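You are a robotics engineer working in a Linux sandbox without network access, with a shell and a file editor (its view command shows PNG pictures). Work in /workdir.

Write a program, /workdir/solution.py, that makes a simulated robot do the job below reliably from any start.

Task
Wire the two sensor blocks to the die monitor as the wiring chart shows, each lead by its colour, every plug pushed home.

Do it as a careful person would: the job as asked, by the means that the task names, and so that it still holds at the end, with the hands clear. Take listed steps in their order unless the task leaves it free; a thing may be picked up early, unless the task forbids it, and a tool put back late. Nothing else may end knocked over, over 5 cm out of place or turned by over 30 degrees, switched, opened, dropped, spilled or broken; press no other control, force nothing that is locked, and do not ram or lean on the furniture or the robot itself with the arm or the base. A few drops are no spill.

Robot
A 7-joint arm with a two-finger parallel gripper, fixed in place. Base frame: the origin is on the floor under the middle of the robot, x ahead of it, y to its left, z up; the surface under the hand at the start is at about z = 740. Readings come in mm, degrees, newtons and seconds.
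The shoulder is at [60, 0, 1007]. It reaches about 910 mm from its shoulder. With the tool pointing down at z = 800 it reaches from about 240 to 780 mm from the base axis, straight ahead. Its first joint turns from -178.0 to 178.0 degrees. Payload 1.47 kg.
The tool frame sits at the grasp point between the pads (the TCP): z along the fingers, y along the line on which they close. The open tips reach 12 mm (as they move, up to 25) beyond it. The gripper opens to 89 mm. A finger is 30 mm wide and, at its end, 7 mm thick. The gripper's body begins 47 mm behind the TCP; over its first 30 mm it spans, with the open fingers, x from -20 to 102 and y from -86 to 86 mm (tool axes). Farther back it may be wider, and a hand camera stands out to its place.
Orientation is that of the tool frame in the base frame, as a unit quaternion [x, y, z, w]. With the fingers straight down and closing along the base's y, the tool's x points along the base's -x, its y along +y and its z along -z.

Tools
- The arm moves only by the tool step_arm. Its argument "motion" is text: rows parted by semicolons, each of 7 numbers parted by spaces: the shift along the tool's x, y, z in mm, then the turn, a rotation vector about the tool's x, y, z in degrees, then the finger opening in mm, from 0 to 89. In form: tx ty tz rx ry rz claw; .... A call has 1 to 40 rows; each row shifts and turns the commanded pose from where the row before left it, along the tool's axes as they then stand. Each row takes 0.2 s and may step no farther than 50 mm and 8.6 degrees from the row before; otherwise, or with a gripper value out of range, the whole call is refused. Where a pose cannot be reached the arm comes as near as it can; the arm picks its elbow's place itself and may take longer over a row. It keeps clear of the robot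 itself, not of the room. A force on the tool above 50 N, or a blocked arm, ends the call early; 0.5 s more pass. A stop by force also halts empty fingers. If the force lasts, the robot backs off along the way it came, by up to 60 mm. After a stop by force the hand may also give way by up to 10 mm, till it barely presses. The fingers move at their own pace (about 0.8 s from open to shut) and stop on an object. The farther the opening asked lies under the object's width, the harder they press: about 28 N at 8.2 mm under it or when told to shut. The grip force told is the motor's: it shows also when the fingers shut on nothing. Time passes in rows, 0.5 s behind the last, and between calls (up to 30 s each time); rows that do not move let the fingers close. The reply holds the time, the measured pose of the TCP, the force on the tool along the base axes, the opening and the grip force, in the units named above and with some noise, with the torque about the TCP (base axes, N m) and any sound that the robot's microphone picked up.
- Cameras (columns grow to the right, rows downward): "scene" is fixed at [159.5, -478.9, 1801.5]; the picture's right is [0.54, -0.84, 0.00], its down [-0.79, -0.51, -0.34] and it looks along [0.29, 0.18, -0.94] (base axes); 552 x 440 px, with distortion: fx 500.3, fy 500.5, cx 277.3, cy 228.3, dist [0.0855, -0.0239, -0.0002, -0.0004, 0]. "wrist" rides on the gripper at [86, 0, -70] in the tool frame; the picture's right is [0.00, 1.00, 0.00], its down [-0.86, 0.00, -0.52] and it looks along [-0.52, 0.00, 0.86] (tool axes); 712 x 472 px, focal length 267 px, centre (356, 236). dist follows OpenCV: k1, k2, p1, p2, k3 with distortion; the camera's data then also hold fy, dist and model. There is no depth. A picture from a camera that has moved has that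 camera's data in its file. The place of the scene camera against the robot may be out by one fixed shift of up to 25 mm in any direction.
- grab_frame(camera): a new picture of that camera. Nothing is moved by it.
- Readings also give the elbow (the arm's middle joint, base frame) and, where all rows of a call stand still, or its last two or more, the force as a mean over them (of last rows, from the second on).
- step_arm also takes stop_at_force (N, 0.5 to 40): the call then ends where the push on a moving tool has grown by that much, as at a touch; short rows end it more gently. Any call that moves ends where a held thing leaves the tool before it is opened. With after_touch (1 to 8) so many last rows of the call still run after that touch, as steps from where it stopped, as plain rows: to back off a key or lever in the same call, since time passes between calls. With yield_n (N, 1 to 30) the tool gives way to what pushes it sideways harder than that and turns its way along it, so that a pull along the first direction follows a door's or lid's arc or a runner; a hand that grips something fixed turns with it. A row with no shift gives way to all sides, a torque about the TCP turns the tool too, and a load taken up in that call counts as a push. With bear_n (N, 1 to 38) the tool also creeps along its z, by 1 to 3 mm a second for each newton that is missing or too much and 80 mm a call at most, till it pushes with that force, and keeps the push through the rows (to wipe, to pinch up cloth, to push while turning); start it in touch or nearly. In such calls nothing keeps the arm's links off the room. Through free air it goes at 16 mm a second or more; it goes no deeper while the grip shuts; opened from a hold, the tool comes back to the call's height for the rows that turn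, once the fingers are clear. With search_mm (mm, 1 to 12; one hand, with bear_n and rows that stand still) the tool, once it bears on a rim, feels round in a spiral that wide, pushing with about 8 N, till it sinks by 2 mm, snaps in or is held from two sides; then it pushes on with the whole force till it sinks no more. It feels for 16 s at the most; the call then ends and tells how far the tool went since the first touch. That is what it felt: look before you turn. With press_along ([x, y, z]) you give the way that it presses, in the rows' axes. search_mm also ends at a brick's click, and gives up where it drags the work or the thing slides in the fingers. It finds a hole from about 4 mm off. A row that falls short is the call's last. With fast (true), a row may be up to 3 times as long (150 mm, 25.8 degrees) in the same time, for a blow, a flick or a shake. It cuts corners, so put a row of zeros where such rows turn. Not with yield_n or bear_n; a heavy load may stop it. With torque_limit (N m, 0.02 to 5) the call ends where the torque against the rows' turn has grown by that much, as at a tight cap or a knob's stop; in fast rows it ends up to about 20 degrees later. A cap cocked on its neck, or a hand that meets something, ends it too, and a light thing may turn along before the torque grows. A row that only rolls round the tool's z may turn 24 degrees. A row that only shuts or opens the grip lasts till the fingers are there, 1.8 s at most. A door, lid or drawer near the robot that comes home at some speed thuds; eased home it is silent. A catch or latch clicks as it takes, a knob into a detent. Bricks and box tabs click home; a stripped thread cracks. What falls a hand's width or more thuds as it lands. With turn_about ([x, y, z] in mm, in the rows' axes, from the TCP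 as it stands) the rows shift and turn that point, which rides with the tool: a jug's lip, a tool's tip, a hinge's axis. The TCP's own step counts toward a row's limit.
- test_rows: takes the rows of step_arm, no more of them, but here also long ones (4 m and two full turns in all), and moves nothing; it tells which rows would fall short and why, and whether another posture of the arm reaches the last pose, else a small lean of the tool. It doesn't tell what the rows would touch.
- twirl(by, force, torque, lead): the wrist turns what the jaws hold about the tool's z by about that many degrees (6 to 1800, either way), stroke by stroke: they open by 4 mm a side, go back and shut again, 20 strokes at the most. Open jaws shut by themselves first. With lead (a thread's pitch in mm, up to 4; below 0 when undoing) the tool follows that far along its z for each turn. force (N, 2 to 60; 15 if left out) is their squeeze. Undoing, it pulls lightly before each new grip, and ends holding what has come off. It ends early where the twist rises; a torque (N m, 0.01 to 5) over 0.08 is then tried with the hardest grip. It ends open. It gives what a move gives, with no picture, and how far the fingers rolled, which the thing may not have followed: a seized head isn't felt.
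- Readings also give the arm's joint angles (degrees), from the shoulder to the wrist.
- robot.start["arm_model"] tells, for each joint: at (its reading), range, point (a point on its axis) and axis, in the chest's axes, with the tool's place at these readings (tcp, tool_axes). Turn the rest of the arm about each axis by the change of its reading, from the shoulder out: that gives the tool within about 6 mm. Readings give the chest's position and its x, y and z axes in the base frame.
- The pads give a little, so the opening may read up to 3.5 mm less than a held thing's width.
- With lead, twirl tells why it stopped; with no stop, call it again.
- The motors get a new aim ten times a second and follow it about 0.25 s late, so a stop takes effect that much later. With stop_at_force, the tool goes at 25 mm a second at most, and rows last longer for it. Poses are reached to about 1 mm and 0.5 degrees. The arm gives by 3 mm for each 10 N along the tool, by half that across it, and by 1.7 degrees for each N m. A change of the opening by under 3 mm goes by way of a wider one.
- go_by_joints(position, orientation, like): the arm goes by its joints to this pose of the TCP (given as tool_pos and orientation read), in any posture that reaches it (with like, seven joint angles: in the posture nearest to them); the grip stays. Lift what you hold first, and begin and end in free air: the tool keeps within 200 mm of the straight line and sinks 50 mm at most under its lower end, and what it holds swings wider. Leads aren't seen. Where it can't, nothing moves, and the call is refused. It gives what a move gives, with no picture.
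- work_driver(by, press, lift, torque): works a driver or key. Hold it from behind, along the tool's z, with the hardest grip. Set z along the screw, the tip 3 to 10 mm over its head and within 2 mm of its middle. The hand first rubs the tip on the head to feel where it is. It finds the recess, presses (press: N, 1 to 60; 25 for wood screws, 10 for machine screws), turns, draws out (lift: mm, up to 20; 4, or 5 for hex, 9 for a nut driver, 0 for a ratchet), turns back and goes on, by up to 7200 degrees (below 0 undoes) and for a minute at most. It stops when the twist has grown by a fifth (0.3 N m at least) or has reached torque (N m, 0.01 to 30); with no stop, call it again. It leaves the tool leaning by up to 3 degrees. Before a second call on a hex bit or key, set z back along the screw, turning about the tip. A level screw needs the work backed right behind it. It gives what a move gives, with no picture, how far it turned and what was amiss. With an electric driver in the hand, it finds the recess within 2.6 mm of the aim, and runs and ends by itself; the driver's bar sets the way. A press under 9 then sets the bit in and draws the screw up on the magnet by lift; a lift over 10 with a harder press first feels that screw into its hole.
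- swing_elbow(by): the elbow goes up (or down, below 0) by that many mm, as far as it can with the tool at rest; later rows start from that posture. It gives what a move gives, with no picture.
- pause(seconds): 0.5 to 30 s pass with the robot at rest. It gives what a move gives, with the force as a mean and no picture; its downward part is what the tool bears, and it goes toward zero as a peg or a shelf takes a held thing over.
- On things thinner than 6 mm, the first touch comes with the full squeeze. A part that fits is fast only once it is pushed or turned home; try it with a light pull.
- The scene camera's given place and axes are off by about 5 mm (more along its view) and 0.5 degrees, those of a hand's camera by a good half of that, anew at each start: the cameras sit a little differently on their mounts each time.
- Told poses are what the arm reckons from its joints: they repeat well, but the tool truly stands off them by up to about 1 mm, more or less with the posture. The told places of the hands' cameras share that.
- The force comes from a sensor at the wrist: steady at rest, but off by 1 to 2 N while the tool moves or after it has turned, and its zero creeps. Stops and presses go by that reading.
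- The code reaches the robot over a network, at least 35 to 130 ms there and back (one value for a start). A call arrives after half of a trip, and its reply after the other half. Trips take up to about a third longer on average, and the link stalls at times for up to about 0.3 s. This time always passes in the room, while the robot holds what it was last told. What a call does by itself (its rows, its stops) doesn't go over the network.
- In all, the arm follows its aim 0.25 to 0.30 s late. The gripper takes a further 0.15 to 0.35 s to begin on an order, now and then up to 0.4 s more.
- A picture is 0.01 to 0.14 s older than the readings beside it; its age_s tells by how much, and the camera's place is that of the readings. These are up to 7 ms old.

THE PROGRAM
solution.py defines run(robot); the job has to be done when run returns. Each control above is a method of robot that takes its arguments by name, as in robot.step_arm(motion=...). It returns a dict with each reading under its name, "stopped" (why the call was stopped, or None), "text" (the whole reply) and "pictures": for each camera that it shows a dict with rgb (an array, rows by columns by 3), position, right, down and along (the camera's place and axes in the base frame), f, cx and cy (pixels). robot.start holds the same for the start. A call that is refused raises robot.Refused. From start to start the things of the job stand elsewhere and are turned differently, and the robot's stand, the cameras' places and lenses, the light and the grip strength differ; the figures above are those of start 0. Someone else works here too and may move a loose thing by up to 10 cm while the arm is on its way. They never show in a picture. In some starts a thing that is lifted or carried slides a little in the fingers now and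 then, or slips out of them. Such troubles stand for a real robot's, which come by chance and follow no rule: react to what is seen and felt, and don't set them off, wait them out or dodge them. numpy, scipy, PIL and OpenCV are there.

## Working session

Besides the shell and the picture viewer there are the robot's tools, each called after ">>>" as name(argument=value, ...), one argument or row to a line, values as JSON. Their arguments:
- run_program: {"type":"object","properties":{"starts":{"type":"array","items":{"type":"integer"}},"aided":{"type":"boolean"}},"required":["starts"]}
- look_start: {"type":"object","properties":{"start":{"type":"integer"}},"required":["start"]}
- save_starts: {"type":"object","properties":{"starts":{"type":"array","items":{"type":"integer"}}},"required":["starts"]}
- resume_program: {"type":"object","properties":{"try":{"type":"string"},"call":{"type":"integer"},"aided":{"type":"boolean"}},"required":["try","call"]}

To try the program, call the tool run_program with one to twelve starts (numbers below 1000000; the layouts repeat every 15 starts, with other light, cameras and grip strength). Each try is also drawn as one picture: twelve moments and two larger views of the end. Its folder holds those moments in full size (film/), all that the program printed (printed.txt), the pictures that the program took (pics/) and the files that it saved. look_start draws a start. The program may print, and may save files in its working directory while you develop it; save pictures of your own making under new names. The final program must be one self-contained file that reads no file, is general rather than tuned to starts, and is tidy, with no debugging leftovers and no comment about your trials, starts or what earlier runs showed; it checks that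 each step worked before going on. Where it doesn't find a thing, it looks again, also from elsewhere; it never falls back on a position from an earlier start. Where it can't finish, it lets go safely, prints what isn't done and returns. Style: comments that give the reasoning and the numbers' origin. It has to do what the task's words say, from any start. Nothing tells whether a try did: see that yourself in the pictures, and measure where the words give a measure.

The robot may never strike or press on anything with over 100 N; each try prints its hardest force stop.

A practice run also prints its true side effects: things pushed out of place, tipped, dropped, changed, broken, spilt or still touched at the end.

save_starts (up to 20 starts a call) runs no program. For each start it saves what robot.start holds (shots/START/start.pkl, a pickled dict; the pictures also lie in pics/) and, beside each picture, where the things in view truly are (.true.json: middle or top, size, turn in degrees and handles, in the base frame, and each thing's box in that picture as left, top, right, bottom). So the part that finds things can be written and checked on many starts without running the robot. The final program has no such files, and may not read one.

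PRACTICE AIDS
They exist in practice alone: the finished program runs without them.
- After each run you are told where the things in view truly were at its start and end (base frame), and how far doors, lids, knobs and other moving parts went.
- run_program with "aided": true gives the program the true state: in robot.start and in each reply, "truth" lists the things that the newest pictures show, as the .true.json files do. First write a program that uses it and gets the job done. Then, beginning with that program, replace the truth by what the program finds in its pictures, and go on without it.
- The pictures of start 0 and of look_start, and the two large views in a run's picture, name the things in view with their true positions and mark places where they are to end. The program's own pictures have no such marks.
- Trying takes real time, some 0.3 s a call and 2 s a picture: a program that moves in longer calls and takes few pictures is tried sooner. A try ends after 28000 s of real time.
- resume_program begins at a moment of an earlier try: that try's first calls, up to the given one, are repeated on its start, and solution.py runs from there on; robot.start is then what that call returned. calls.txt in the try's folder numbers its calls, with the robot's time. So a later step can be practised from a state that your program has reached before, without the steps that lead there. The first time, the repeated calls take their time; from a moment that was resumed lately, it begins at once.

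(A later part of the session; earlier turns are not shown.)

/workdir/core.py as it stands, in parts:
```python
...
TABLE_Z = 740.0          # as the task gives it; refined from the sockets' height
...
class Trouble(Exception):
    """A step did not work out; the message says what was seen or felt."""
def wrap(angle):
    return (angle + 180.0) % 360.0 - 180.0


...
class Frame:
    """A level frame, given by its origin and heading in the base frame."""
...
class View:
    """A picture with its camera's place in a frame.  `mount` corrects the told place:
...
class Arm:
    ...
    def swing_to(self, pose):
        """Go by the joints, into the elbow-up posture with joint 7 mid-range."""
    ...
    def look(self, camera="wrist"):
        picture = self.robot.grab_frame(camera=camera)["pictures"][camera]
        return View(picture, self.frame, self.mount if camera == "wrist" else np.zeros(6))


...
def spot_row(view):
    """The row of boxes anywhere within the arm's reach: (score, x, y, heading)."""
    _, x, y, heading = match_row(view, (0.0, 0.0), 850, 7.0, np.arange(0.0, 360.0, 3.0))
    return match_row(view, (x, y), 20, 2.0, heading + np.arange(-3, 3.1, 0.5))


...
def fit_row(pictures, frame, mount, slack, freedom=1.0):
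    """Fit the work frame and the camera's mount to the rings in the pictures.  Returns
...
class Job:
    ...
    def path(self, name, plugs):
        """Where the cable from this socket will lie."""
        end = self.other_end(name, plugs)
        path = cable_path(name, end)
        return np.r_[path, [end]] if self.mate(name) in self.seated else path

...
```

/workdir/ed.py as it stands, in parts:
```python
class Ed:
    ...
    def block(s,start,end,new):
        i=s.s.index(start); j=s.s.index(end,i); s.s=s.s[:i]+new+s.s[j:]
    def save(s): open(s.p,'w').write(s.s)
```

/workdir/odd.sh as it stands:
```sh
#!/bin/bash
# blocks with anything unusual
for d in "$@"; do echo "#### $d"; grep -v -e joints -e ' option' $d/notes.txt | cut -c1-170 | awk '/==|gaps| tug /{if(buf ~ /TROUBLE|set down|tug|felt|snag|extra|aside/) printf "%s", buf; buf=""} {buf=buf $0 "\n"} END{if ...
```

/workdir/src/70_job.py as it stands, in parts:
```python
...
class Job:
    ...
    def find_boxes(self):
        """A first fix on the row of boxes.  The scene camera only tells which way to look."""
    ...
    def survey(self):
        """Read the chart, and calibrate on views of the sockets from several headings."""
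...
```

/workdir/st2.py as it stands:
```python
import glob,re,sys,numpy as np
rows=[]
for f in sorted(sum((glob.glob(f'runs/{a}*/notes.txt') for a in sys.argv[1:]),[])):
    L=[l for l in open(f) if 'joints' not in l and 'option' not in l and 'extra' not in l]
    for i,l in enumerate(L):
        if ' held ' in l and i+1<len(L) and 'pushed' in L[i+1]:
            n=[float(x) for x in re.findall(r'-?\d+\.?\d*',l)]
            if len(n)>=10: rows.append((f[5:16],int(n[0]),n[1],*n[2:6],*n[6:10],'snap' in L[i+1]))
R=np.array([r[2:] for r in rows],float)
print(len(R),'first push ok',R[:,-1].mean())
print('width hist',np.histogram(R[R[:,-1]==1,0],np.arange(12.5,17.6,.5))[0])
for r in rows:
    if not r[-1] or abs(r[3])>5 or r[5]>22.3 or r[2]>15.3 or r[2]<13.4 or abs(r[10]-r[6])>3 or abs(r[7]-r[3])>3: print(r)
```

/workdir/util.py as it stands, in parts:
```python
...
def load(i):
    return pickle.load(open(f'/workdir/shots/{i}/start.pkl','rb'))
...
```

```bash
cd /workdir && cat runs/021_start57/calls.txt | cut -c1-400; cat runs/021_start57/notes.txt; python - <<'E'
import pickle
d=pickle.load(open('runs/021_start57/log.pkl','rb'))
for n,k,r in d['log']:
    print(n,{a:(b if a!='motion' else b[:80]) for a,b in k.items()})
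    print('   ',r.get('text','')[:900] if 'refused' not in r else r)
E
```

```text
1 6.4 s step_arm
2 9.1 s step_arm
3 11.7 s step_arm
  1 REFUSED go_by_joints it found no way there; nothing moved
  2 extra {'out of reach, approached as far as the arm can': "row 12 (row 12: the arm would meet the robot's body; short by 8.0 mm and 1.0 degrees)"}
  3 REFUSED go_by_joints it found no way there; nothing moved
  4 extra {'out of reach, approached as far as the arm can': "row 1 (row 1: the arm would meet the robot's body; short by 27.0 mm and 3.0 degrees)"}
  5 REFUSED go_by_joints it found no way there; nothing moved
  6 extra {'out of reach, approached as far as the arm can': "row 1 (row 1: the arm would meet the robot's body; short by 27.0 mm and 3.0 degrees)"}
go_by_joints {'position': [-186.82383334301824, 314.8881321676898, 1010.0], 'orientation': [0.4041328387255356, 0.8308008421137486, 0.16739730280045564, -0.34412897643450313], 'like': [128.11993108015508, 0.0, 0.0, 115.0, 0.0, 20.0, 0.0]}
    {'refused': 'it found no way there; nothing moved'}
step_arm {'motion': '44.563 -3.616 4.231 -0.121 3.460 3.990 89.000; 43.868 -6.709 6.892 -0.361 3.460 '}
    time: 6.4
tool_pos: [-133.8, 319.0, 1014.4]
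orientation: [0.376, 0.86, 0.139, -0.317]
force: [0.5, 0.1, 0.9]
moment: [-0.08, -0.01, 0.06]
opening: 88.8
gripper_force: 0.1
joint angles: [-45.5, 49.8, 161.6, 164.8, -9.8, 24.0, -7.9]
elbow: [206.0, -124.9, 1234.0]
out of reach, approached as far as the arm can: row 12 (row 12: the arm would meet the robot's body; short by 8.0 mm and 1.0 degrees)
joints allow a turn about the tool's z of: [30.0, 0.0]
chest position: [0.1, 0.2, 1006.9]
chest axes: [[1.0, 0.0, 0.0], [0.0, 1.0, 0.0], [0.0, 0.0, 1.0]]
go_by_joints {'position': [-186.82383334301824, 314.8881321676898, 1010.0], 'orientation': [0.4041328387255356, 0.8308008421137486, 0.16739730280045564, -0.34412897643450313], 'like': [128.11993108015508, 0.0, 0.0, 115.0, 0.0, 20.0, 0.0]}
    {'refused': 'it found no way there; nothing moved'}
step_arm {'motion': '11.121 -20.864 12.367 -1.524 2.256 1.746 89.000; 9.992 -21.513 12.219 -1.592 2.2'}
    time: 9.1
tool_pos: [-133.7, 319.3, 1014.7]
orientation: [0.375, 0.859, 0.139, -0.319]
force: [0.8, 0.0, 0.8]
moment: [-0.06, 0.03, 0.07]
opening: 88.8
gripper_force: 0.1
joint angles: [-45.4, 49.9, 161.4, 164.9, -9.8, 23.8, -8.1]
elbow: [207.0, -125.1, 1234.2]
out of reach, approached as far as the arm can: row 1 (row 1: the arm would meet the robot's body; short by 27.0 mm and 3.0 degrees)
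joints allow a turn about the tool's z of: [30.0, 0.0]
chest position: [0.1, 0.2, 1006.9]
chest axes: [[1.0, 0.0, 0.0], [0.0, 1.0, 0.0], [0.0, 0.0, 1.0]]
go_by_joints {'position': [-186.82383334301824, 314.8881321676898, 1010.0], 'orientation': [0.4041328387255356, 0.8308008421137486, 0.16739730280045564, -0.34412897643450313], 'like': [128.11993108015508, 0.0, 0.0, 115.0, 0.0, 20.0, 0.0]}
    {'refused': 'it found no way there; nothing moved'}
step_arm {'motion': '10.921 -20.975 12.519 -1.583 2.133 1.752 89.000; 9.807 -21.635 12.316 -1.647 2.1'}
    time: 11.7
tool_pos: [-133.7, 319.3, 1014.8]
orientation: [0.375, 0.859, 0.139, -0.319]
force: [0.7, -0.2, 1.0]
moment: [-0.06, 0.01, 0.05]
opening: 88.8
gripper_force: 0.1
joint angles: [-45.4, 49.9, 161.4, 164.9, -9.8, 23.8, -8.1]
elbow: [207.0, -125.1, 1234.2]
out of reach, approached as far as the arm can: row 1 (row 1: the arm would meet the robot's body; short by 27.0 mm and 3.0 degrees)
joints allow a turn about the tool's z of: [30.0, 0.0]
chest position: [0.1, 0.2, 1006.9]
chest axes: [[1.0, 0.0, 0.0], [0.0, 1.0, 0.0], [0.0, 0.0, 1.0]]
```

View /workdir/runs/021_start57/film.png

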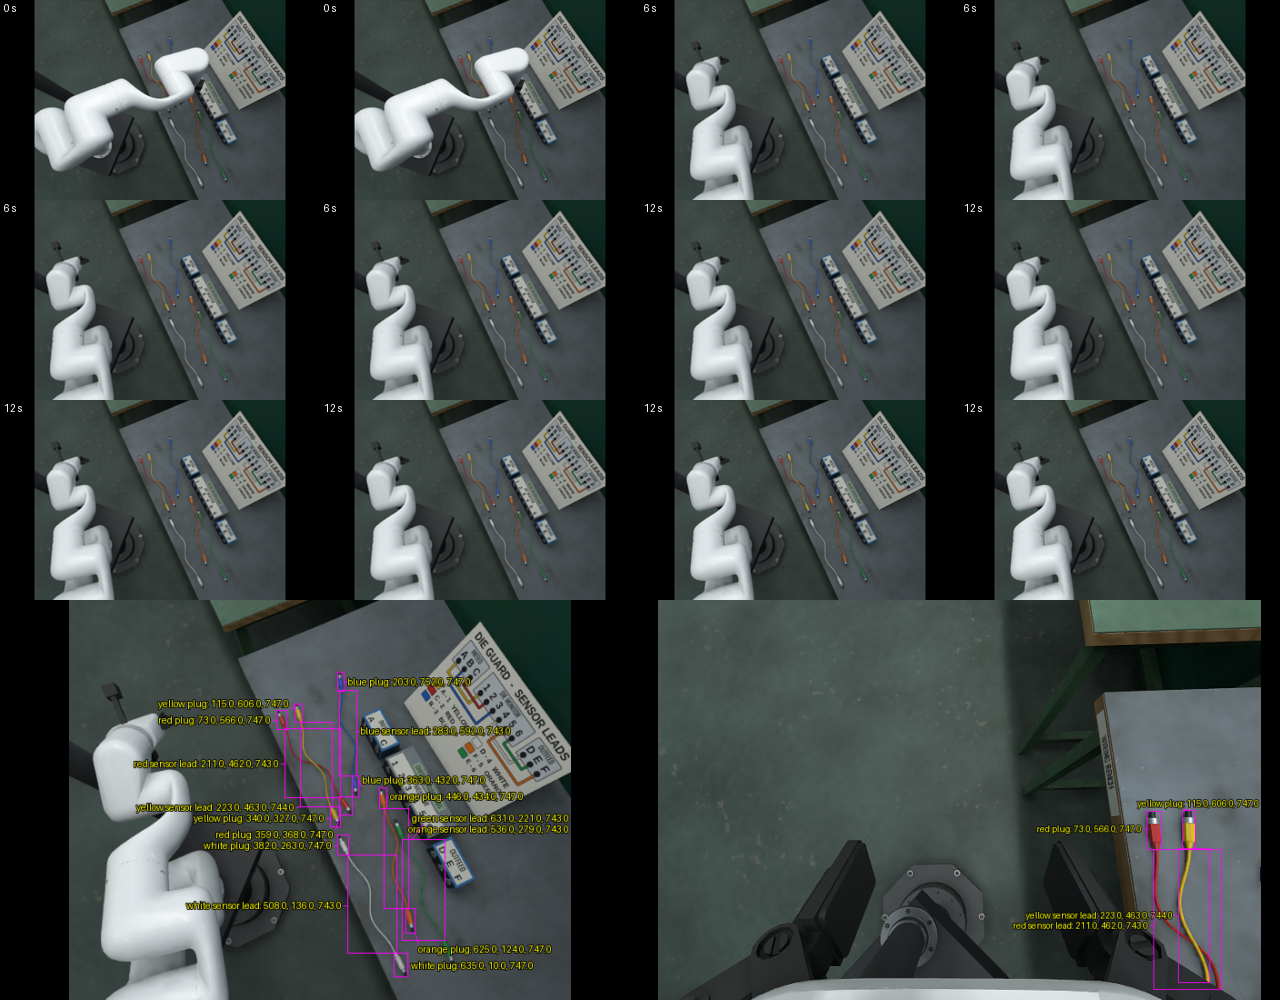

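```bash
cd /workdir && ls shots | tr '\n' ' '; ls shots/0 shots/0/pics; ls runs/021_start57 runs/021_start57/pics; sed -n '/def find_boxes/,/def survey/p' src/70_job.py; cat ed.py
```

```text
0 1 10 11 12 13 14 15 16 17 18 19 2 20 21 22 23 24 25 26 27 28 29 3 30 31 32 33 34 4 5 6 7 8 9 shots/0:
pics
start.pkl

shots/0/pics:
000_scene.json
000_scene.png
000_scene.true.json
000_wrist.json
000_wrist.png
000_wrist.true.json
runs/021_start57:
calls.txt
film
film.png
log.pkl
notes.txt
pics
printed.txt
solution.py

runs/021_start57/pics:
000_scene.json
000_scene.png
000_wrist.json
000_wrist.png
    def find_boxes(self):
        """A first fix on the row of boxes.  The scene camera only tells which way to look."""
        arm = self.arm
        _, x, y, _ = spot_row(View(self.robot.start["pictures"]["scene"], Frame()))
        guess = np.degrees(np.arctan2(y - arm.shoulder[1], x - arm.shoulder[0]))
        for azimuth in (guess, 0, 50, -50, 100, -100):
            arm.frame = Frame((*arm.shoulder[:2], TABLE_Z), azimuth)
            arm.swing_to([400, 0, 270, 0, 45, 0])
            picture = arm.look().picture
            _, x, y, heading = spot_row(View(picture, Frame()))
            frame, _, (rings,) = fit_row([picture], Frame((x, y, TABLE_Z), heading), arm.mount, 10, 0.01)
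            if rings >= 6:
                arm.frame = frame
                return picture
        raise Trouble("the monitor and the sensor blocks were not found")

    def survey(self):
class Ed:
    def __init__(s,p): s.p=p; s.s=open(p).read()
    def rep(s,old,new,cnt=1):
        assert s.s.count(old)==cnt,(old,s.s.count(old)); s.s=s.s.replace(old,new)
    def block(s,start,end,new):
        i=s.s.index(start); j=s.s.index(end,i); s.s=s.s[:i]+new+s.s[j:]
    def save(s): open(s.p,'w').write(s.s)
```

>>> save_starts(
  starts=[57,53,61,64,65,70,71,77,133,120,80,84,50,28,73,74,75,88,90,103],
)

```text
shots/57: start.pkl, pics/000_scene.true.json, pics/000_wrist.true.json
shots/53: start.pkl, pics/000_scene.true.json, pics/000_wrist.true.json
shots/61: start.pkl, pics/000_scene.true.json, pics/000_wrist.true.json
shots/64: start.pkl, pics/000_scene.true.json, pics/000_wrist.true.json
shots/65: start.pkl, pics/000_scene.true.json, pics/000_wrist.true.json
shots/70: start.pkl, pics/000_scene.true.json, pics/000_wrist.true.json
shots/71: start.pkl, pics/000_scene.true.json, pics/000_wrist.true.json
shots/77: start.pkl, pics/000_scene.true.json, pics/000_wrist.true.json
shots/133: start.pkl, pics/000_scene.true.json, pics/000_wrist.true.json
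shots/120: start.pkl, pics/000_scene.true.json, pics/000_wrist.true.json
shots/80: start.pkl, pics/000_scene.true.json, pics/000_wrist.true.json
shots/84: start.pkl, pics/000_scene.true.json, pics/000_wrist.true.json
shots/50: start.pkl, pics/000_scene.true.json, pics/000_wrist.true.json
shots/28: start.pkl, pics/000_scene.true.json, pics/000_wrist.true.json
shots/73: start.pkl, pics/000_scene.true.json, pics/000_wrist.true.json
shots/74: start.pkl, pics/000_scene.true.json, pics/000_wrist.true.json
shots/75: start.pkl, pics/000_scene.true.json, pics/000_wrist.true.json
shots/88: start.pkl, pics/000_scene.true.json, pics/000_wrist.true.json
shots/90: start.pkl, pics/000_scene.true.json, pics/000_wrist.true.json
shots/103: start.pkl, pics/000_scene.true.json, pics/000_wrist.true.json
```

```bash
cd /workdir && cat > t_spot.py <<'E'
import glob,pickle,numpy as np,re,sys
from core import *
fr={}
for f in glob.glob('runs/0*/log.pkl'):
    n=int(re.search(r'start(\d+)',f).group(1))
    if 'runs/01' not in f and 'runs/02' not in f: continue
    try: d=pickle.load(open(f,'rb'))
    except Exception: continue
    if 'frame' in d and np.any(d['mount']): fr[n%15]=d['frame']
for k in sorted(fr): print(k,fr[k][0].round(),round(fr[k][1],1))
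for n in sorted(int(p.split('/')[1]) for p in glob.glob('shots/*')):
    s=pickle.load(open(f'shots/{n}/start.pkl','rb'))
    r=spot_row(View(s['pictures']['scene'],Frame()))
    w=spot_row(View(s['pictures']['wrist'],Frame()))
    o,h=fr[n%15]
    tp=s['tool_pos']
    print(n,'scene %.2f err %4.0f %4.0f | wrist %.2f err %4.0f %4.0f | hand az %.0f row az %.0f'%(r[0],np.hypot(r[1]-o[0],r[2]-o[1]),wrap(r[3]-h),w[0],np.hypot(w[1]-o[0],w[2]-o[1]),wrap(w[3]-h),np.degrees(np.arctan2(tp[1],tp[0]-60)),np.degrees(np.arctan2(o[1],o[0]-60))),tp)
E
python t_spot.py
```

```text
0 [ 566. -250.  740.] -0.0
1 [541. 328. 741.] 45.1
2 [540. 398. 740.] 45.0
3 [575. 222. 740.] 45.0
4 [435. 435. 741.] 45.1
5 [505. 434. 740.] 45.0
6 [505. 433. 741.] 45.0
7 [540. 400. 742.] 45.1
8 [470. 399. 741.] 45.0
9 [575. 364. 741.] 44.9
10 [577. 293. 740.] 45.1
11 [505. 363. 741.] 45.0
12 [505. 435. 741.] 44.9
13 [541. 401. 741.] 44.9
14 [577. 365. 741.] 45.0
0 scene 0.68 err   11    1 | wrist 0.51 err    2    0 | hand az 12 row az -26 [455.4, 82.3, 1008.5]
1 scene 0.72 err    5    0 | wrist 0.68 err    5   -0 | hand az 79 row az 34 [140.3, 420.6, 1035.0]
2 scene 0.66 err   22    0 | wrist 0.59 err    5    0 | hand az 86 row az 40 [95.6, 515.3, 1011.3]
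3 scene 0.73 err   17   -0 | wrist 0.15 err  284 -102 | hand az -14 row az 23 [485.7, -107.2, 1055.7]
4 scene 0.73 err   10   -0 | wrist 0.71 err    5   -0 | hand az 72 row az 49 [186.8, 392.0, 1043.6]
5 scene 0.65 err   16   -0 | wrist 0.74 err    3   -0 | hand az 44 row az 44 [409.1, 342.9, 1080.3]
6 scene 0.67 err   19    0 | wrist 0.34 err  583   90 | hand az 3 row az 44 [518.4, 26.8, 1019.8]
7 scene 0.75 err    9   -0 | wrist 0.41 err  330   90 | hand az -3 row az 40 [392.0, -15.8, 1058.8]
8 scene 0.74 err    9   -0 | wrist 0.45 err  566   90 | hand az 3 row az 44 [391.2, 15.2, 1082.9]
9 scene 0.44 err   23    0 | wrist 0.68 err    8    0 | hand az 42 row az 35 [406.8, 317.5, 1086.0]
10 scene 0.67 err   22   -0 | wrist 0.70 err    3   -0 | hand az 50 row az 30 [322.1, 307.9, 1048.2]
11 scene 0.55 err    6    1 | wrist 0.72 err    2    0 | hand az 46 row az 39 [387.9, 341.8, 1107.0]
12 scene 0.73 err    4    0 | wrist 0.72 err    6    0 | hand az 39 row az 44 [383.2, 259.6, 1081.9]
13 scene 0.70 err    4   -0 | wrist 0.57 err    7    0 | hand az 28 row az 40 [364.2, 163.5, 1098.9]
14 scene 0.74 err   22    0 | wrist 0.64 err    4   -0 | hand az 73 row az 35 [205.8, 481.0, 1030.4]
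15 scene 0.67 err   24    1 | wrist 0.66 err    1    1 | hand az 19 row az -26 [374.3, 105.3, 1116.1]
16 scene 0.72 err    7   -0 | wrist 0.58 err    5    0 | hand az 77 row az 34 [165.6, 462.5, 1053.0]
17 scene 0.41 err  463    0 | wrist 0.74 err    6    0 | hand az 35 row az 40 [440.2, 267.8, 1095.1]
18 scene 0.42 err   13   -1 | wrist 0.69 err    4   -1 | hand az 36 row az 23 [405.1, 253.1, 1103.8]
19 scene 0.72 err   27   -0 | wrist 0.49 err    6   -1 | hand az 21 row az 49 [372.6, 120.7, 1082.4]
20 scene 0.68 err   14   -0 | wrist 0.53 err    6    0 | hand az 75 row az 44 [159.6, 381.9, 1086.9]
21 scene 0.67 err   12    0 | wrist 0.41 err  360   95 | hand az 13 row az 44 [453.9, 90.6, 1023.0]
22 scene 0.73 err    6   -0 | wrist 0.39 err   11    0 | hand az 18 row az 40 [424.9, 117.6, 1033.6]
23 scene 0.73 err   15    0 | wrist 0.44 err    6   -1 | hand az 62 row az 44 [225.7, 305.5, 1007.1]
24 scene 0.69 err   17    0 | wrist 0.36 err  825 -180 | hand az -9 row az 35 [388.5, -51.9, 1065.8]
25 scene 0.71 err    9   -0 | wrist 0.64 err    7   -0 | hand az 73 row az 30 [164.1, 348.1, 1026.1]
26 scene 0.69 err   17    1 | wrist 0.69 err    4    0 | hand az 81 row az 39 [126.4, 409.5, 1079.9]
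27 scene 0.46 err  300    0 | wrist 0.73 err    2    0 | hand az 52 row az 44 [361.8, 392.8, 1104.3]
28 scene 0.71 err   17   -0 | wrist 0.72 err    5   -0 | hand az 61 row az 40 [299.2, 425.5, 1089.0]
29 scene 0.46 err  631  -90 | wrist 0.70 err    7   -0 | hand az 48 row az 35 [391.1, 363.7, 1053.1]
30 scene 0.69 err   18   -0 | wrist 0.44 err  335  -65 | hand az -66 row az -26 [210.9, -345.8, 1084.8]
31 scene 0.73 err    7   -0 | wrist 0.37 err  292   90 | hand az 1 row az 34 [391.6, 6.6, 1052.6]
32 scene 0.53 err   13   -1 | wrist 0.70 err   10    0 | hand az 41 row az 40 [426.6, 320.6, 1032.9]
33 scene 0.72 err   12    0 | wrist 0.70 err    5   -1 | hand az 65 row az 23 [204.8, 311.4, 1091.1]
34 scene 0.74 err   10   -0 | wrist 0.68 err    6   -0 | hand az 65 row az 49 [234.7, 366.3, 1036.4]
50 scene 0.68 err   19    0 | wrist 0.61 err    7   -0 | hand az 70 row az 44 [198.2, 373.3, 1077.3]
53 scene 0.70 err   19    1 | wrist 0.67 err    4   -0 | hand az 87 row az 44 [81.8, 462.6, 1096.1]
57 scene 0.41 err  659  -90 | wrist 0.73 err    1   -0 | hand az 47 row az 44 [392.5, 361.9, 1065.0]
61 scene 0.74 err   17   -1 | wrist 0.57 err    2    0 | hand az 14 row az 34 [452.1, 98.2, 1045.5]
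64 scene 0.59 err   10    0 | wrist 0.67 err    3   -0 | hand az 39 row az 49 [380.4, 263.4, 1073.6]
65 scene 0.70 err   13   -0 | wrist 0.44 err    8   -0 | hand az 82 row az 44 [121.5, 432.9, 1023.4]
70 scene 0.70 err    6    0 | wrist 0.62 err    2   -0 | hand az 57 row az 30 [311.6, 381.2, 1099.9]
71 scene 0.42 err  607  -90 | wrist 0.71 err    4    0 | hand az 55 row az 39 [337.6, 389.4, 1008.9]
73 scene 0.64 err   23    0 | wrist 0.70 err    2   -0 | hand az 37 row az 40 [447.6, 291.3, 1018.7]
74 scene 0.75 err    8   -1 | wrist 0.64 err    3   -0 | hand az 74 row az 35 [199.2, 487.0, 1113.1]
75 scene 0.65 err    3   -0 | wrist 0.53 err    5    1 | hand az 19 row az -26 [375.8, 110.1, 1063.1]
77 scene 0.70 err   17    0 | wrist 0.43 err    3    0 | hand az 28 row az 40 [400.0, 181.1, 1007.4]
80 scene 0.73 err    8   -0 | wrist 0.68 err    6   -0 | hand az 78 row az 44 [166.4, 489.5, 1037.4]
84 scene 0.69 err   22    0 | wrist 0.49 err    7    0 | hand az 89 row az 35 [63.5, 398.0, 1011.3]
88 scene 0.72 err   28   -0 | wrist 0.41 err    8    1 | hand az 29 row az 40 [365.6, 167.9, 1028.3]
90 scene 0.66 err   14    1 | wrist 0.56 err    1    1 | hand az -46 row az -26 [399.1, -355.0, 1036.4]
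103 scene 0.68 err    9    1 | wrist 0.37 err  260 -100 | hand az -2 row az 40 [460.2, -17.1, 1033.2]
120 scene 0.59 err   11    1 | wrist 0.45 err   10   -0 | hand az -53 row az -26 [337.2, -365.4, 1040.5]
133 scene 0.64 err   20    1 | wrist 0.40 err  385   90 | hand az 9 row az 40 [512.0, 74.5, 1036.6]
```

```bash
cd /workdir && grep -l REFUSED runs/01[3-9]*/notes.txt runs/02*/notes.txt; grep -h REFUSED runs/01[3-9]*/notes.txt runs/02*/notes.txt | sort | uniq -c | head -20; ./odd.sh runs/021_start61 runs/021_start70 runs/021_start77 runs/021_start133 runs/021_start71 runs/021_start65| cut -c1-200; python st2.py 021; grep -h gaps runs/021*/notes.txt | cut -c1-200
```

```text
runs/015_start60/notes.txt
runs/021_start57/notes.txt
      1   1 REFUSED go_by_joints it found no way there; nothing moved
      1   3 REFUSED go_by_joints it found no way there; nothing moved
      2   5 REFUSED go_by_joints it found no way there; nothing moved
#### runs/021_start61
109 == plug 1 yellow
112 close (yellow [-176.9 68.6 7.50] -85.7 0.83) (4.02 [-177.7 78.5 27.0 -85.7 0.00 0.00] 24)
115 width 24 short 7.00 0.10
115 TROUBLE 1 no grip: the fingers stood 7 mm short and 24 mm apart
124 tug 1 [-175.1 69.3 7.50] [-170.0 194.0] [-45.0 120.0 0.00] 4.41 (0.00 [-170.0 194.0 25.0 -78.0 0.00 0.00] 24)
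130 width 3.60 short 0.69 27.6
131 tugged [-214.2 315.5 37.5] None 3.60
#### runs/021_start70
 90 == aside 2 red
 93 close (red [-117.1 45.6 7.50] -87.6 0.96) (0.00 [-117.1 45.6 27.0 -87.6 0.00 0.00] 24)
 97 width 14.0 short 1.18 27.9
 97 hold [0.17 0.00 19.4 0.15]
102 set down [-197.1 45.6 7.50] [-0.66 0.60 -0.10 0.08 -0.00 -0.07] 14.0
145 == plug B blue
148 close (blue [-25.2 271.4 7.50] 53.0 0.96) (6.24 [-40.9 258.7 30.6 53.0 10.0 -12.0] 24)
152 width 12.4 short 0.79 27.7
152 hold [14.8 0.00 27.3 10.1]
153 TROUBLE B the plug slipped out of the fingers
#### runs/021_start77
 18 == aside 4 white
 21 close (white [-97.5 -128.8 7.50] 93.8 0.91) (2.37 [-97.5 -128.8 27.0 93.8 0.00 0.00] 24)
 25 width 14.8 short 1.62 28.3
 25 hold [-0.54 0.00 21.1 0.01]
 30 set down [-197.5 -78.8 7.50] [0.58 1.09 -0.10 -0.12 0.12 0.30] 14.8
220 == plug E green
223 close (green [-145.2 -295.2 7.50] -61.4 0.95) (5.06 [-135.6 -312.7 27.0 -61.4 0.00 0.00] 24)
227 width 14.8 short 0.52 27.8
227 hold [-19.5 0.00 19.5 -0.11]
232 set down [-205.2 -295.2 7.50] [-0.07 0.01 -0.34 -0.17 -0.11 -0.02] 14.8
#### runs/021_start133
 18 == plug 1 yellow
 21 close (yellow [-38.1 -79.9 7.50] -101.1 0.95) (5.45 [-42.4 -79.1 28.0 -101.1 0.00 12.0] 20)
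 25 width 13.2 short 4.42 21.8
 25 hold [0.42 0.00 25.9 -0.04]
 31 set down [-178.1 0.06 7.50] [0.19 0.68 0.19 -0.17 -0.20 -0.11] 12.8
 91 == aside 2 red
 94 close (red [-124.1 59.0 7.50] -87.5 0.95) (0.00 [-124.1 59.0 27.0 -87.5 0.00 0.00] 24)
 98 width 14.0 short 0.61 21.7
 98 hold [0.20 0.00 19.2 -0.09]
103 set down [-194.1 69.0 7.50] [0.35 0.09 0.70 -0.03 -0.32 -0.12] 14.0
181 == plug B blue
184 close (blue [-69.1 295.4 7.50] 67.4 0.96) (4.62 [-61.4 313.8 27.0 67.4 0.00 0.00] 24)
188 width 15.2 short 0.74 22.5
188 hold [-20.2 0.00 19.3 0.38]
194 set down [-119.1 295.4 7.50] [0.23 0.12 -0.70 -0.30 -0.29 0.06] 14.8
255 tug D [-207.3 -275.6 7.50] [-194.0 -220.0] [90.0 -60.0 0.00] 2.78 (0.27 [-194.0 -220.0 25.0 -102.0 0.00 0.00] 24)
261 width 4.00 short 0.56 22.1
262 tugged [-102.4 -278.1 38.7] None 4.00
#### runs/021_start71
 38 == aside 5 orange
 41 close (orange [-40.2 -83.7 7.50] 77.5 0.95) (1.56 [-44.5 -82.8 28.4 77.5 0.00 -12.0] 24)
 45 width 14.4 short 0.69 24.0
 45 hold [0.58 0.00 21.4 -0.01]
 51 set down [-160.2 -13.7 7.50] [0.60 0.62 0.70 -0.10 -0.15 -0.21] 14.4
111 == aside 2 red
114 close (red [-135.6 45.8 7.50] -88.5 0.95) (0.00 [-135.6 45.8 27.0 -88.5 0.00 0.00] 24)
118 width 14.8 short 0.98 24.0
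118 hold [-0.75 0.00 20.2 -0.13]
123 set down [-145.6 5.79 7.50] [-0.25 0.07 -0.40 0.05 0.02 0.26] 14.8
237 == plug E green
240 close (green [-97.5 -363.9 7.50] -71.3 0.95) (4.00 [-91.0 -382.8 27.0 -71.3 0.00 0.00] 24)
244 width 14.8 short 0.38 24.1
244 hold [-20.1 0.00 19.9 -0.45]
249 set down [-157.5 -363.9 7.50] [0.53 0.22 0.54 0.04 0.11 0.03] 14.8
#### runs/021_start65
 18 == plug 6 green
 21 close (green [-62.2 -97.2 7.50] 100.9 0.96) (0.00 [-62.2 -97.2 27.0 100.9 0.00 0.00] 24)
 25 width 13.9 short 4.54 27.8
 25 hold [-0.28 0.00 23.8 0.11]
 31 set down [-162.2 -27.2 7.50] [0.59 0.21 -0.10 0.22 0.00 0.03] 13.9
 37 == plug 5 orange
 40 close (orange [-49.1 10.6 7.50] 88.8 0.96) (0.16 [-50.5 10.6 27.6 88.8 0.00 -4.00] 24)
 44 width 13.9 short 3.78 27.8
 44 hold [-0.31 0.00 24.2 -0.11]
 50 set down [-119.1 -29.4 7.50] [0.12 0.45 0.30 0.00 -0.17 -0.20] 13.9
235 == plug E green
238 close (green [-33.3 -342.4 7.50] -47.9 0.95) (6.91 [-19.9 -357.2 27.0 -47.9 0.00 0.00] 24)
242 width 14.9 short 0.81 27.4
242 hold [-20.8 0.00 20.0 -0.23]
248 set down [-93.3 -352.4 7.50] [-0.07 -0.20 1.32 -0.08 0.34 0.01] 14.9
132 first push ok 1.0
width hist [ 0  0 14 57 61  0  0  0  0  0]
('021_start12', 28, 14.7, -0.44, 0.0, 19.0, -0.35, -3.51, -1.12, 17.9, -3.25, True)
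('021_start12', 247, 14.0, 5.12, 0.0, 20.9, -0.16, 3.92, -0.35, 21.0, -0.53, True)
('021_start53', 47, 14.7, 9.69, 0.0, 21.6, 0.33, 10.6, -0.78, 22.2, -0.03, True)
('021_start53', 210, 14.3, 5.13, 0.0, 21.3, -0.26, 6.01, -0.4, 21.6, -0.14, True)
('021_start61', 219, 14.9, 10.0, 0.0, 20.0, -0.11, 9.79, 1.13, 19.8, -0.17, True)
('021_start64', 248, 14.4, 9.56, 0.0, 22.2, 0.35, 7.57, 1.58, 22.3, 0.35, True)
('021_start70', 169, 14.8, -0.66, 0.0, 22.6, 0.11, 0.23, -0.5, 22.4, 0.85, True)
('021_start71', 229, 14.8, 0.33, 0.0, 19.7, 0.0, -0.25, 0.92, 18.2, 3.83, True)
('021_start77', 138, 14.8, 0.02, 0.0, 19.1, 0.06, -4.39, -0.67, 18.7, -1.61, True)
('021_start80', 48, 14.0, 0.19, 0.0, 23.4, -0.14, -1.89, 0.24, 24.9, -0.92, True)
275 gaps ((D -0.07) (E -0.02) (F -0.37))
279 gaps ((1 -0.08) (2 -0.17) (3 -0.11) (4 0.05) (5 -0.31) (6 -0.07))
283 gaps ((A 0.05) (B 0.02) (C -0.10))
305 gaps ((D 0.53) (E 0.50) (F 0.08))
309 gaps ((1 0.15) (2 0.07) (3 0.26) (4 0.89) (5 0.21) (6 0.32))
313 gaps ((A 0.07) (B -0.00) (C 0.00))
238 gaps ((D 0.80) (E 0.23) (F -0.17))
242 gaps ((1 -0.40) (2 -0.07) (3 -0.36) (4 -0.07) (5 -0.41) (6 -0.18))
246 gaps ((A -0.21) (B -0.09) (C -0.11))
124 gaps ()
265 gaps ((D 0.50) (E 0.74) (F 0.20))
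269 gaps ((1 0.23) (2 0.32) (3 0.35) (4 0.40) (5 0.28) (6 0.42))
273 gaps ((A -0.05) (B -0.00) (C 0.35))
276 gaps ((D 0.26) (E 0.22) (F 0.12))
280 gaps ((1 0.27) (2 0.07) (3 0.21) (4 0.08) (5 -0.12) (6 -0.03))
284 gaps ((A 0.19) (B 0.24) (C 0.09))
293 gaps ((D 1.06) (E 0.96) (F 0.63))
297 gaps ((1 0.09) (2 0.18) (3 0.29) (4 0.48) (5 0.30) (6 0.40))
301 gaps ((A 0.17) (B 0.22) (C 0.38))
269 gaps ((D 1.45) (E 0.51) (F 0.28))
273 gaps ((1 0.56) (2 0.44) (3 0.46) (4 0.57) (5 0.35) (6 0.57))
277 gaps ((A -0.16) (B 0.02) (C -0.27))
291 gaps ((E 0.43) (F 0.16))
295 gaps ((D 0.24) (E 0.44) (F 0.31))
299 gaps ((1 0.17) (2 0.13) (3 0.19) (4 0.21) (5 0.09) (6 0.25))
303 gaps ((A -0.33) (B 0.07) (C -0.28))
293 gaps ((D 0.73) (E -0.16) (F -0.27))
297 gaps ((1 -0.14) (2 0.13) (3 -0.05) (4 0.12) (5 -0.09) (6 0.09))
301 gaps ((A -0.46) (B -0.25) (C -0.37))
276 gaps ((D 0.36) (E 0.22) (F -0.11))
280 gaps ((1 -0.06) (2 0.21) (3 0.03) (4 0.40) (5 -0.28) (6 -0.02))
284 gaps ((A 0.14) (B 0.19) (C 0.06))
258 gaps ((D 0.18) (E 0.26) (F -0.16))
262 gaps ((1 0.06) (2 0.09) (3 0.11) (4 0.31) (5 0.06) (6 0.25))
266 gaps ((A -0.24) (B -0.15) (C -0.19))
256 gaps ((D 0.04) (E -0.25) (F -0.37))
260 gaps ((1 0.33) (2 0.02) (3 0.05) (4 0.26) (5 -0.14) (6 0.29))
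264 gaps ((A 0.13) (B 0.24) (C 0.01))
```

View /workdir/runs/021_start77/film.png

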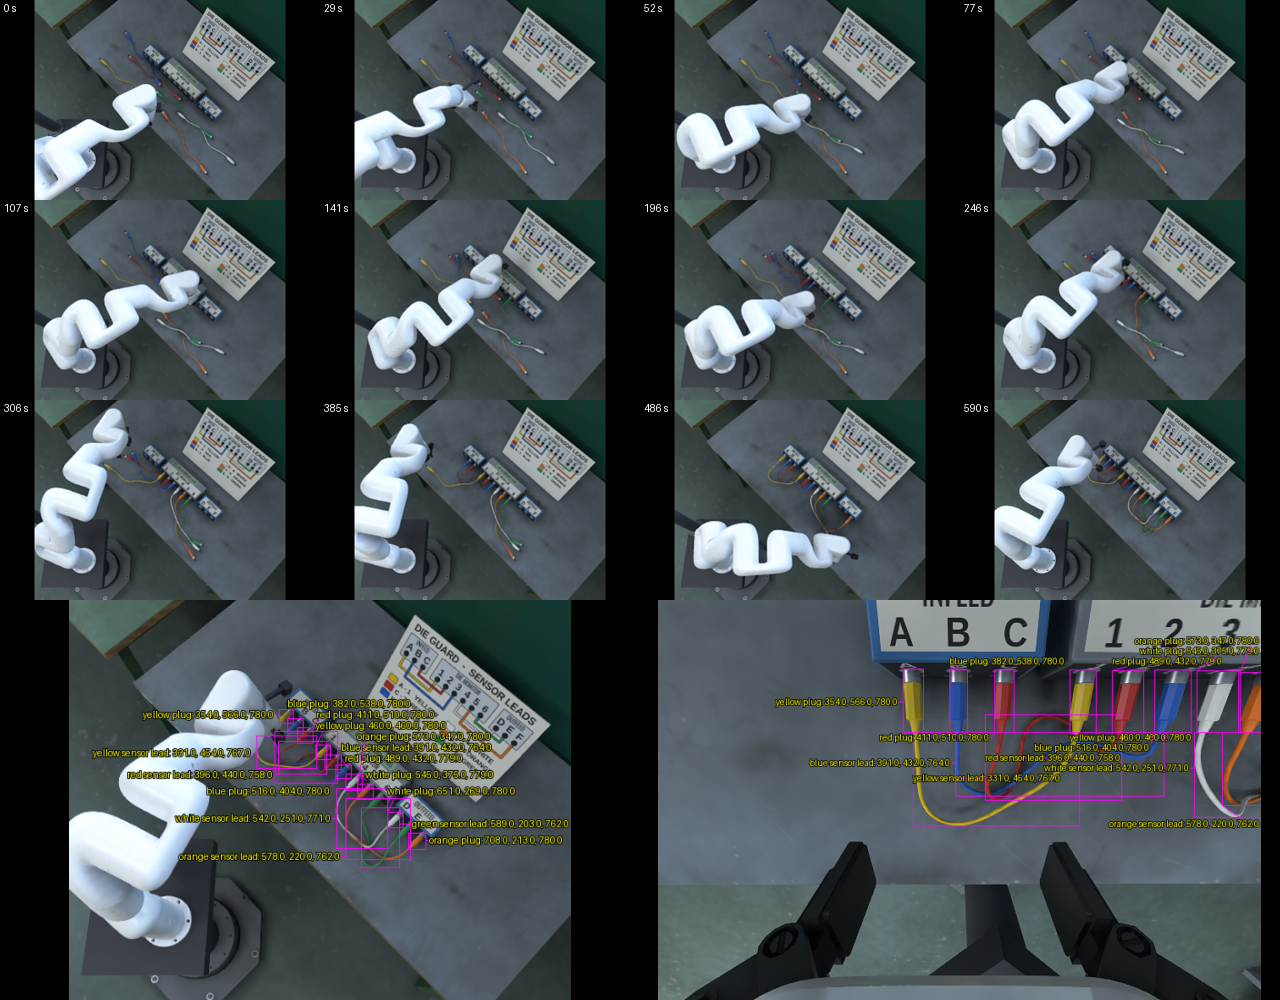

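```bash
cd /workdir && python - <<'E'
from ed import Ed
e=Ed('src/70_job.py')
e.block('    def find_boxes(self):','    def survey(self):','''    def find_boxes(self):
        """A first fix on the row of boxes.  The first two pictures only tell which way to look:
        where the arm hides the row from the scene camera, the hand camera is right above it."""
        arm, start = self.arm, self.robot.start
        _, x, y, _ = max(spot_row(View(picture, Frame())) for picture in start["pictures"].values())
        guess, table = (np.degrees(np.arctan2(p[1] - arm.shoulder[1], p[0] - arm.shoulder[0]))
                        for p in ((x, y), start["tool_pos"]))       # the hand starts over the table
        for azimuth in (guess, table, table + 45, table - 45):
            arm.frame = Frame((*arm.shoulder[:2], TABLE_Z), azimuth)
            try:
                arm.swing_to([400, 0, 270, 0, 45, 0])
            except Trouble:
                continue
            picture = arm.look().picture
            _, x, y, heading = spot_row(View(picture, Frame()))
            frame, _, (rings,) = fit_row([picture], Frame((x, y, TABLE_Z), heading), arm.mount, 10, 0.01)
            if rings >= 6:
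                arm.frame = frame
                return picture
        raise Trouble("the monitor and the sensor blocks were not found")

''')
e.save()
E
sed -n '/def survey/,/def scan/p' src/70_job.py; cat runs/015_start60/notes.txt | head -20 | cut -c1-200; ls runs/021_start133/film runs/021_start133/pics | tail -30
```

```text
    def survey(self):
        """Read the chart, and calibrate on views of the sockets from several headings."""
        arm = self.arm
        pictures = [self.find_boxes()]
        for pose in ([-60, 0, 230, 0, 75, 0], [-30, 100, 240, 10, 70, 0], [-30, -100, 240, -10, 70, 0],
                     [-20, 0, 200, 0, 80, 0], [-120, 0, 230, 0, 75, 0]):
            arm.swing_to(pose)
            pictures.append(arm.look().picture)
            wiring = read_chart(pictures[-1]["rgb"])
            if wiring:
                break
        else:
            raise Trouble("the wiring chart could not be read")
        for side in (1, -1):
            arm.swing_to([-130, 150 * side, 180, -60 * side, 0, 0])
            for x, y, z, heading in ((-110, 150, 125, -65), (-75, 120, 120, -120)):
                arm.go([x, y * side, z, heading * side, 0, 0], rest=1)
                pictures.append(arm.look().picture)
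            arm.shift([-30, 0, 60])
        for slack, freedom in ((10, 0.3), (4, 1.0)):
            arm.frame, arm.mount, rings = fit_row(pictures, arm.frame, arm.mount, slack, freedom)
        note("frame", arm.frame.origin, arm.frame.heading, arm.mount, rings)
        if min(sum(rings[:-4]), sum(rings[-4:-2]), sum(rings[-2:])) < 4:
            raise Trouble("too few sockets were seen to calibrate the camera")
        self.wiring = wiring

    def scan(self):
  1 joints (-43.2 -43.0 24.3 163.0 45.0 15.7 -31.9)
  3 joints (-39.3 19.8 -16.5 142.1 -59.7 -69.4 19.4)
  5 REFUSED go_by_joints it found no way there; nothing moved
 12 joints (-46.5 16.4 -0.40 103.3 0.20 60.3 -107.1)
 17 frame [565.9 -249.6 740.4] -0.03 [-2.15 1.35 5.46 0.54 0.25 0.03] (12 9 4 7 4 7)
 18 joints (-49.2 -30.0 0.50 142.4 23.8 53.0 -60.5)
 19 option 1 [-177.3 58.6] -84.7 0.91 1.62 0.04 17.9 (0.00 [0.00 0.00])
 19 option 2 [-133.1 92.8] -93.0 0.91 0.85 1.49 6.85 (0.00 [0.00 0.00])
 19 option 3 [-28.5 89.5] -85.7 0.89 0.95 1.85 9.12 (6.04 [0.00 20.0])
 19 option 4 [-155.6 -142.3] 109.2 0.95 0.21 1.12 1.39 (0.00 [0.00 0.00])
 19 option 5 [-137.1 -5.61] 93.2 0.91 1.64 0.25 17.3 (0.00 [0.00 0.00])
 19 option 6 [-53.1 -82.0] 78.0 0.87 0.48 1.00 3.41 (0.16 [0.00 -4.00])
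 19 == plug 4 white
 20 joints (-52.7 8.20 4.70 116.3 -0.90 55.6 -157.1)
 22 close (white [-156.1 -142.4 7.50] 108.9 0.96) (0.00 [-156.1 -142.4 27.0 108.9 0.00 0.00] 24)
 26 width 14.0 short 0.37 27.3
 26 hold [0.81 0.00 20.0 -0.23]
 29 held 14.0 [0.81 0.00 20.0 -0.23] [0.64 -0.05 19.1 1.94] [-0.18 -0.05 0.56]
 32 pushed [18.2 -0.09 0.90 -0.11 -0.46 0.23] [-1.40 -0.00 0.40] snap 14.0
 36 joints (-49.3 -30.1 0.70 142.4 23.8 53.0 -60.7)
261_wrist.json
261_wrist.png
269_wrist.json
269_wrist.png
278_wrist.json
278_wrist.png
281_wrist.json
281_wrist.png
289_wrist.json
289_wrist.png
297_wrist.json
297_wrist.png
310_wrist.json
310_wrist.png
313_wrist.json
313_wrist.png
321_wrist.json
321_wrist.png
329_wrist.json
329_wrist.png
333_wrist.json
333_wrist.png
340_wrist.json
340_wrist.png
350_wrist.json
350_wrist.png
354_wrist.json
354_wrist.png
358_wrist.json
358_wrist.png
```

View /workdir/runs/021_start133/film.png

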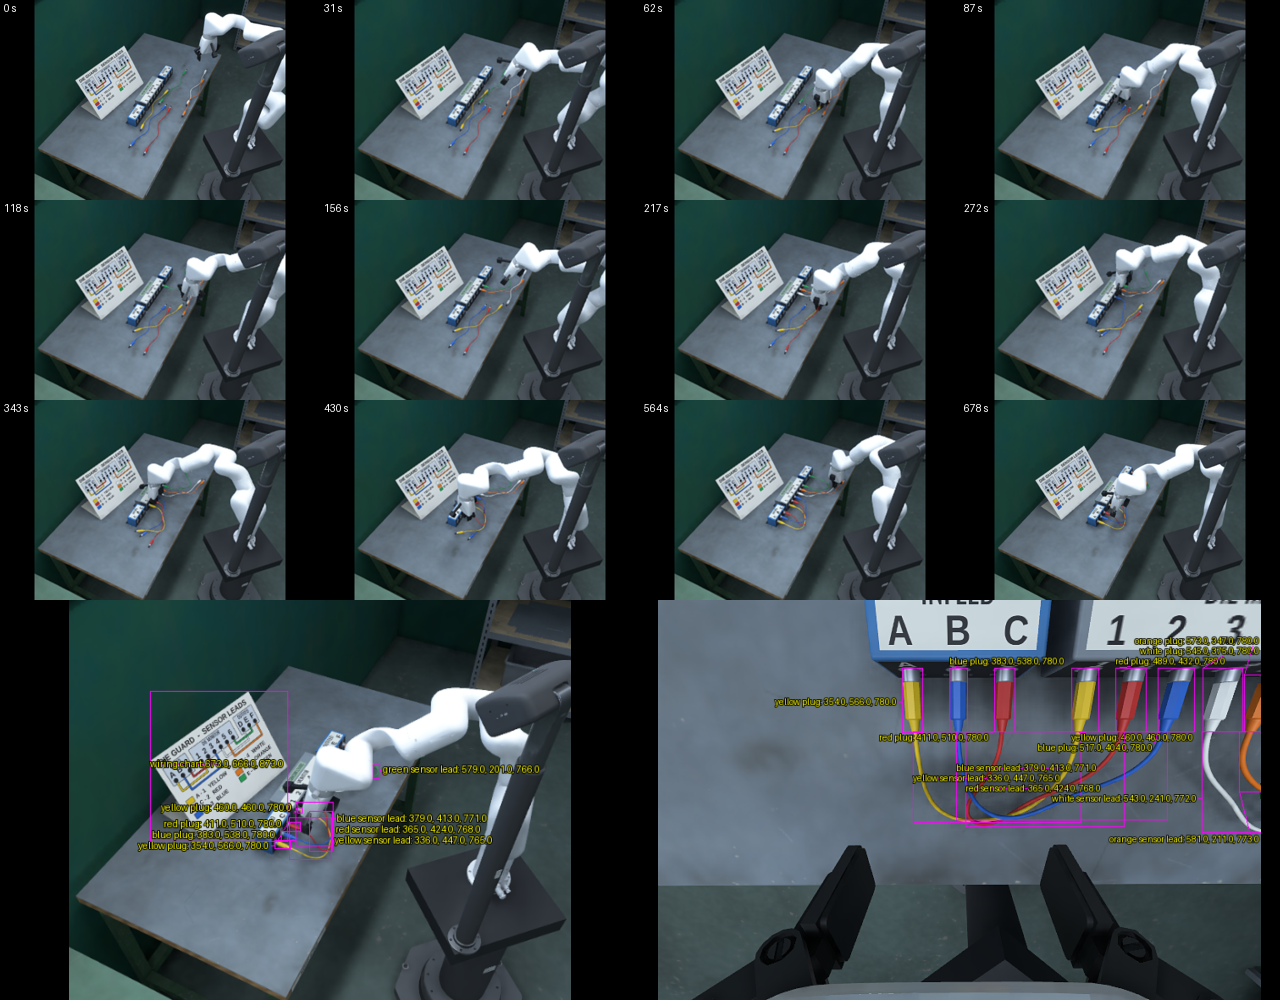

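```bash
cd /workdir && cat > ends.py <<'E'
import sys,glob,cv2,numpy as np,os
rows=[]
for d in sorted(glob.glob(f'runs/{sys.argv[1]}_start*'),key=lambda d:int(d.split('start')[1])):
    P=sorted(glob.glob(d+'/pics/*_wrist.png'),key=lambda p:int(os.path.basename(p).split('_')[0]))
    if len(P)<10: continue
    ims=[cv2.imread(p) for p in P[-3:]][::-1]
    crops=[ims[0][20:190,220:500],ims[1][20:190,130:580],ims[2][20:190,220:500]]
    r=np.hstack(crops); r=cv2.resize(r,None,fx=0.75,fy=0.75,interpolation=cv2.INTER_AREA)
    cv2.putText(r,d.split('start')[1],(2,120),0,0.6,(0,255,255),2); rows.append(r)
if len(rows)%2: rows.append(rows[0]*0)
h=len(rows)//2
cv2.imwrite('v/ends.png',np.hstack([np.vstack(rows[:h]),np.full((rows[0].shape[0]*h,8,3),255,np.uint8),np.vstack(rows[h:])]))
E
python ends.py 021
```

```text
(no output)
```

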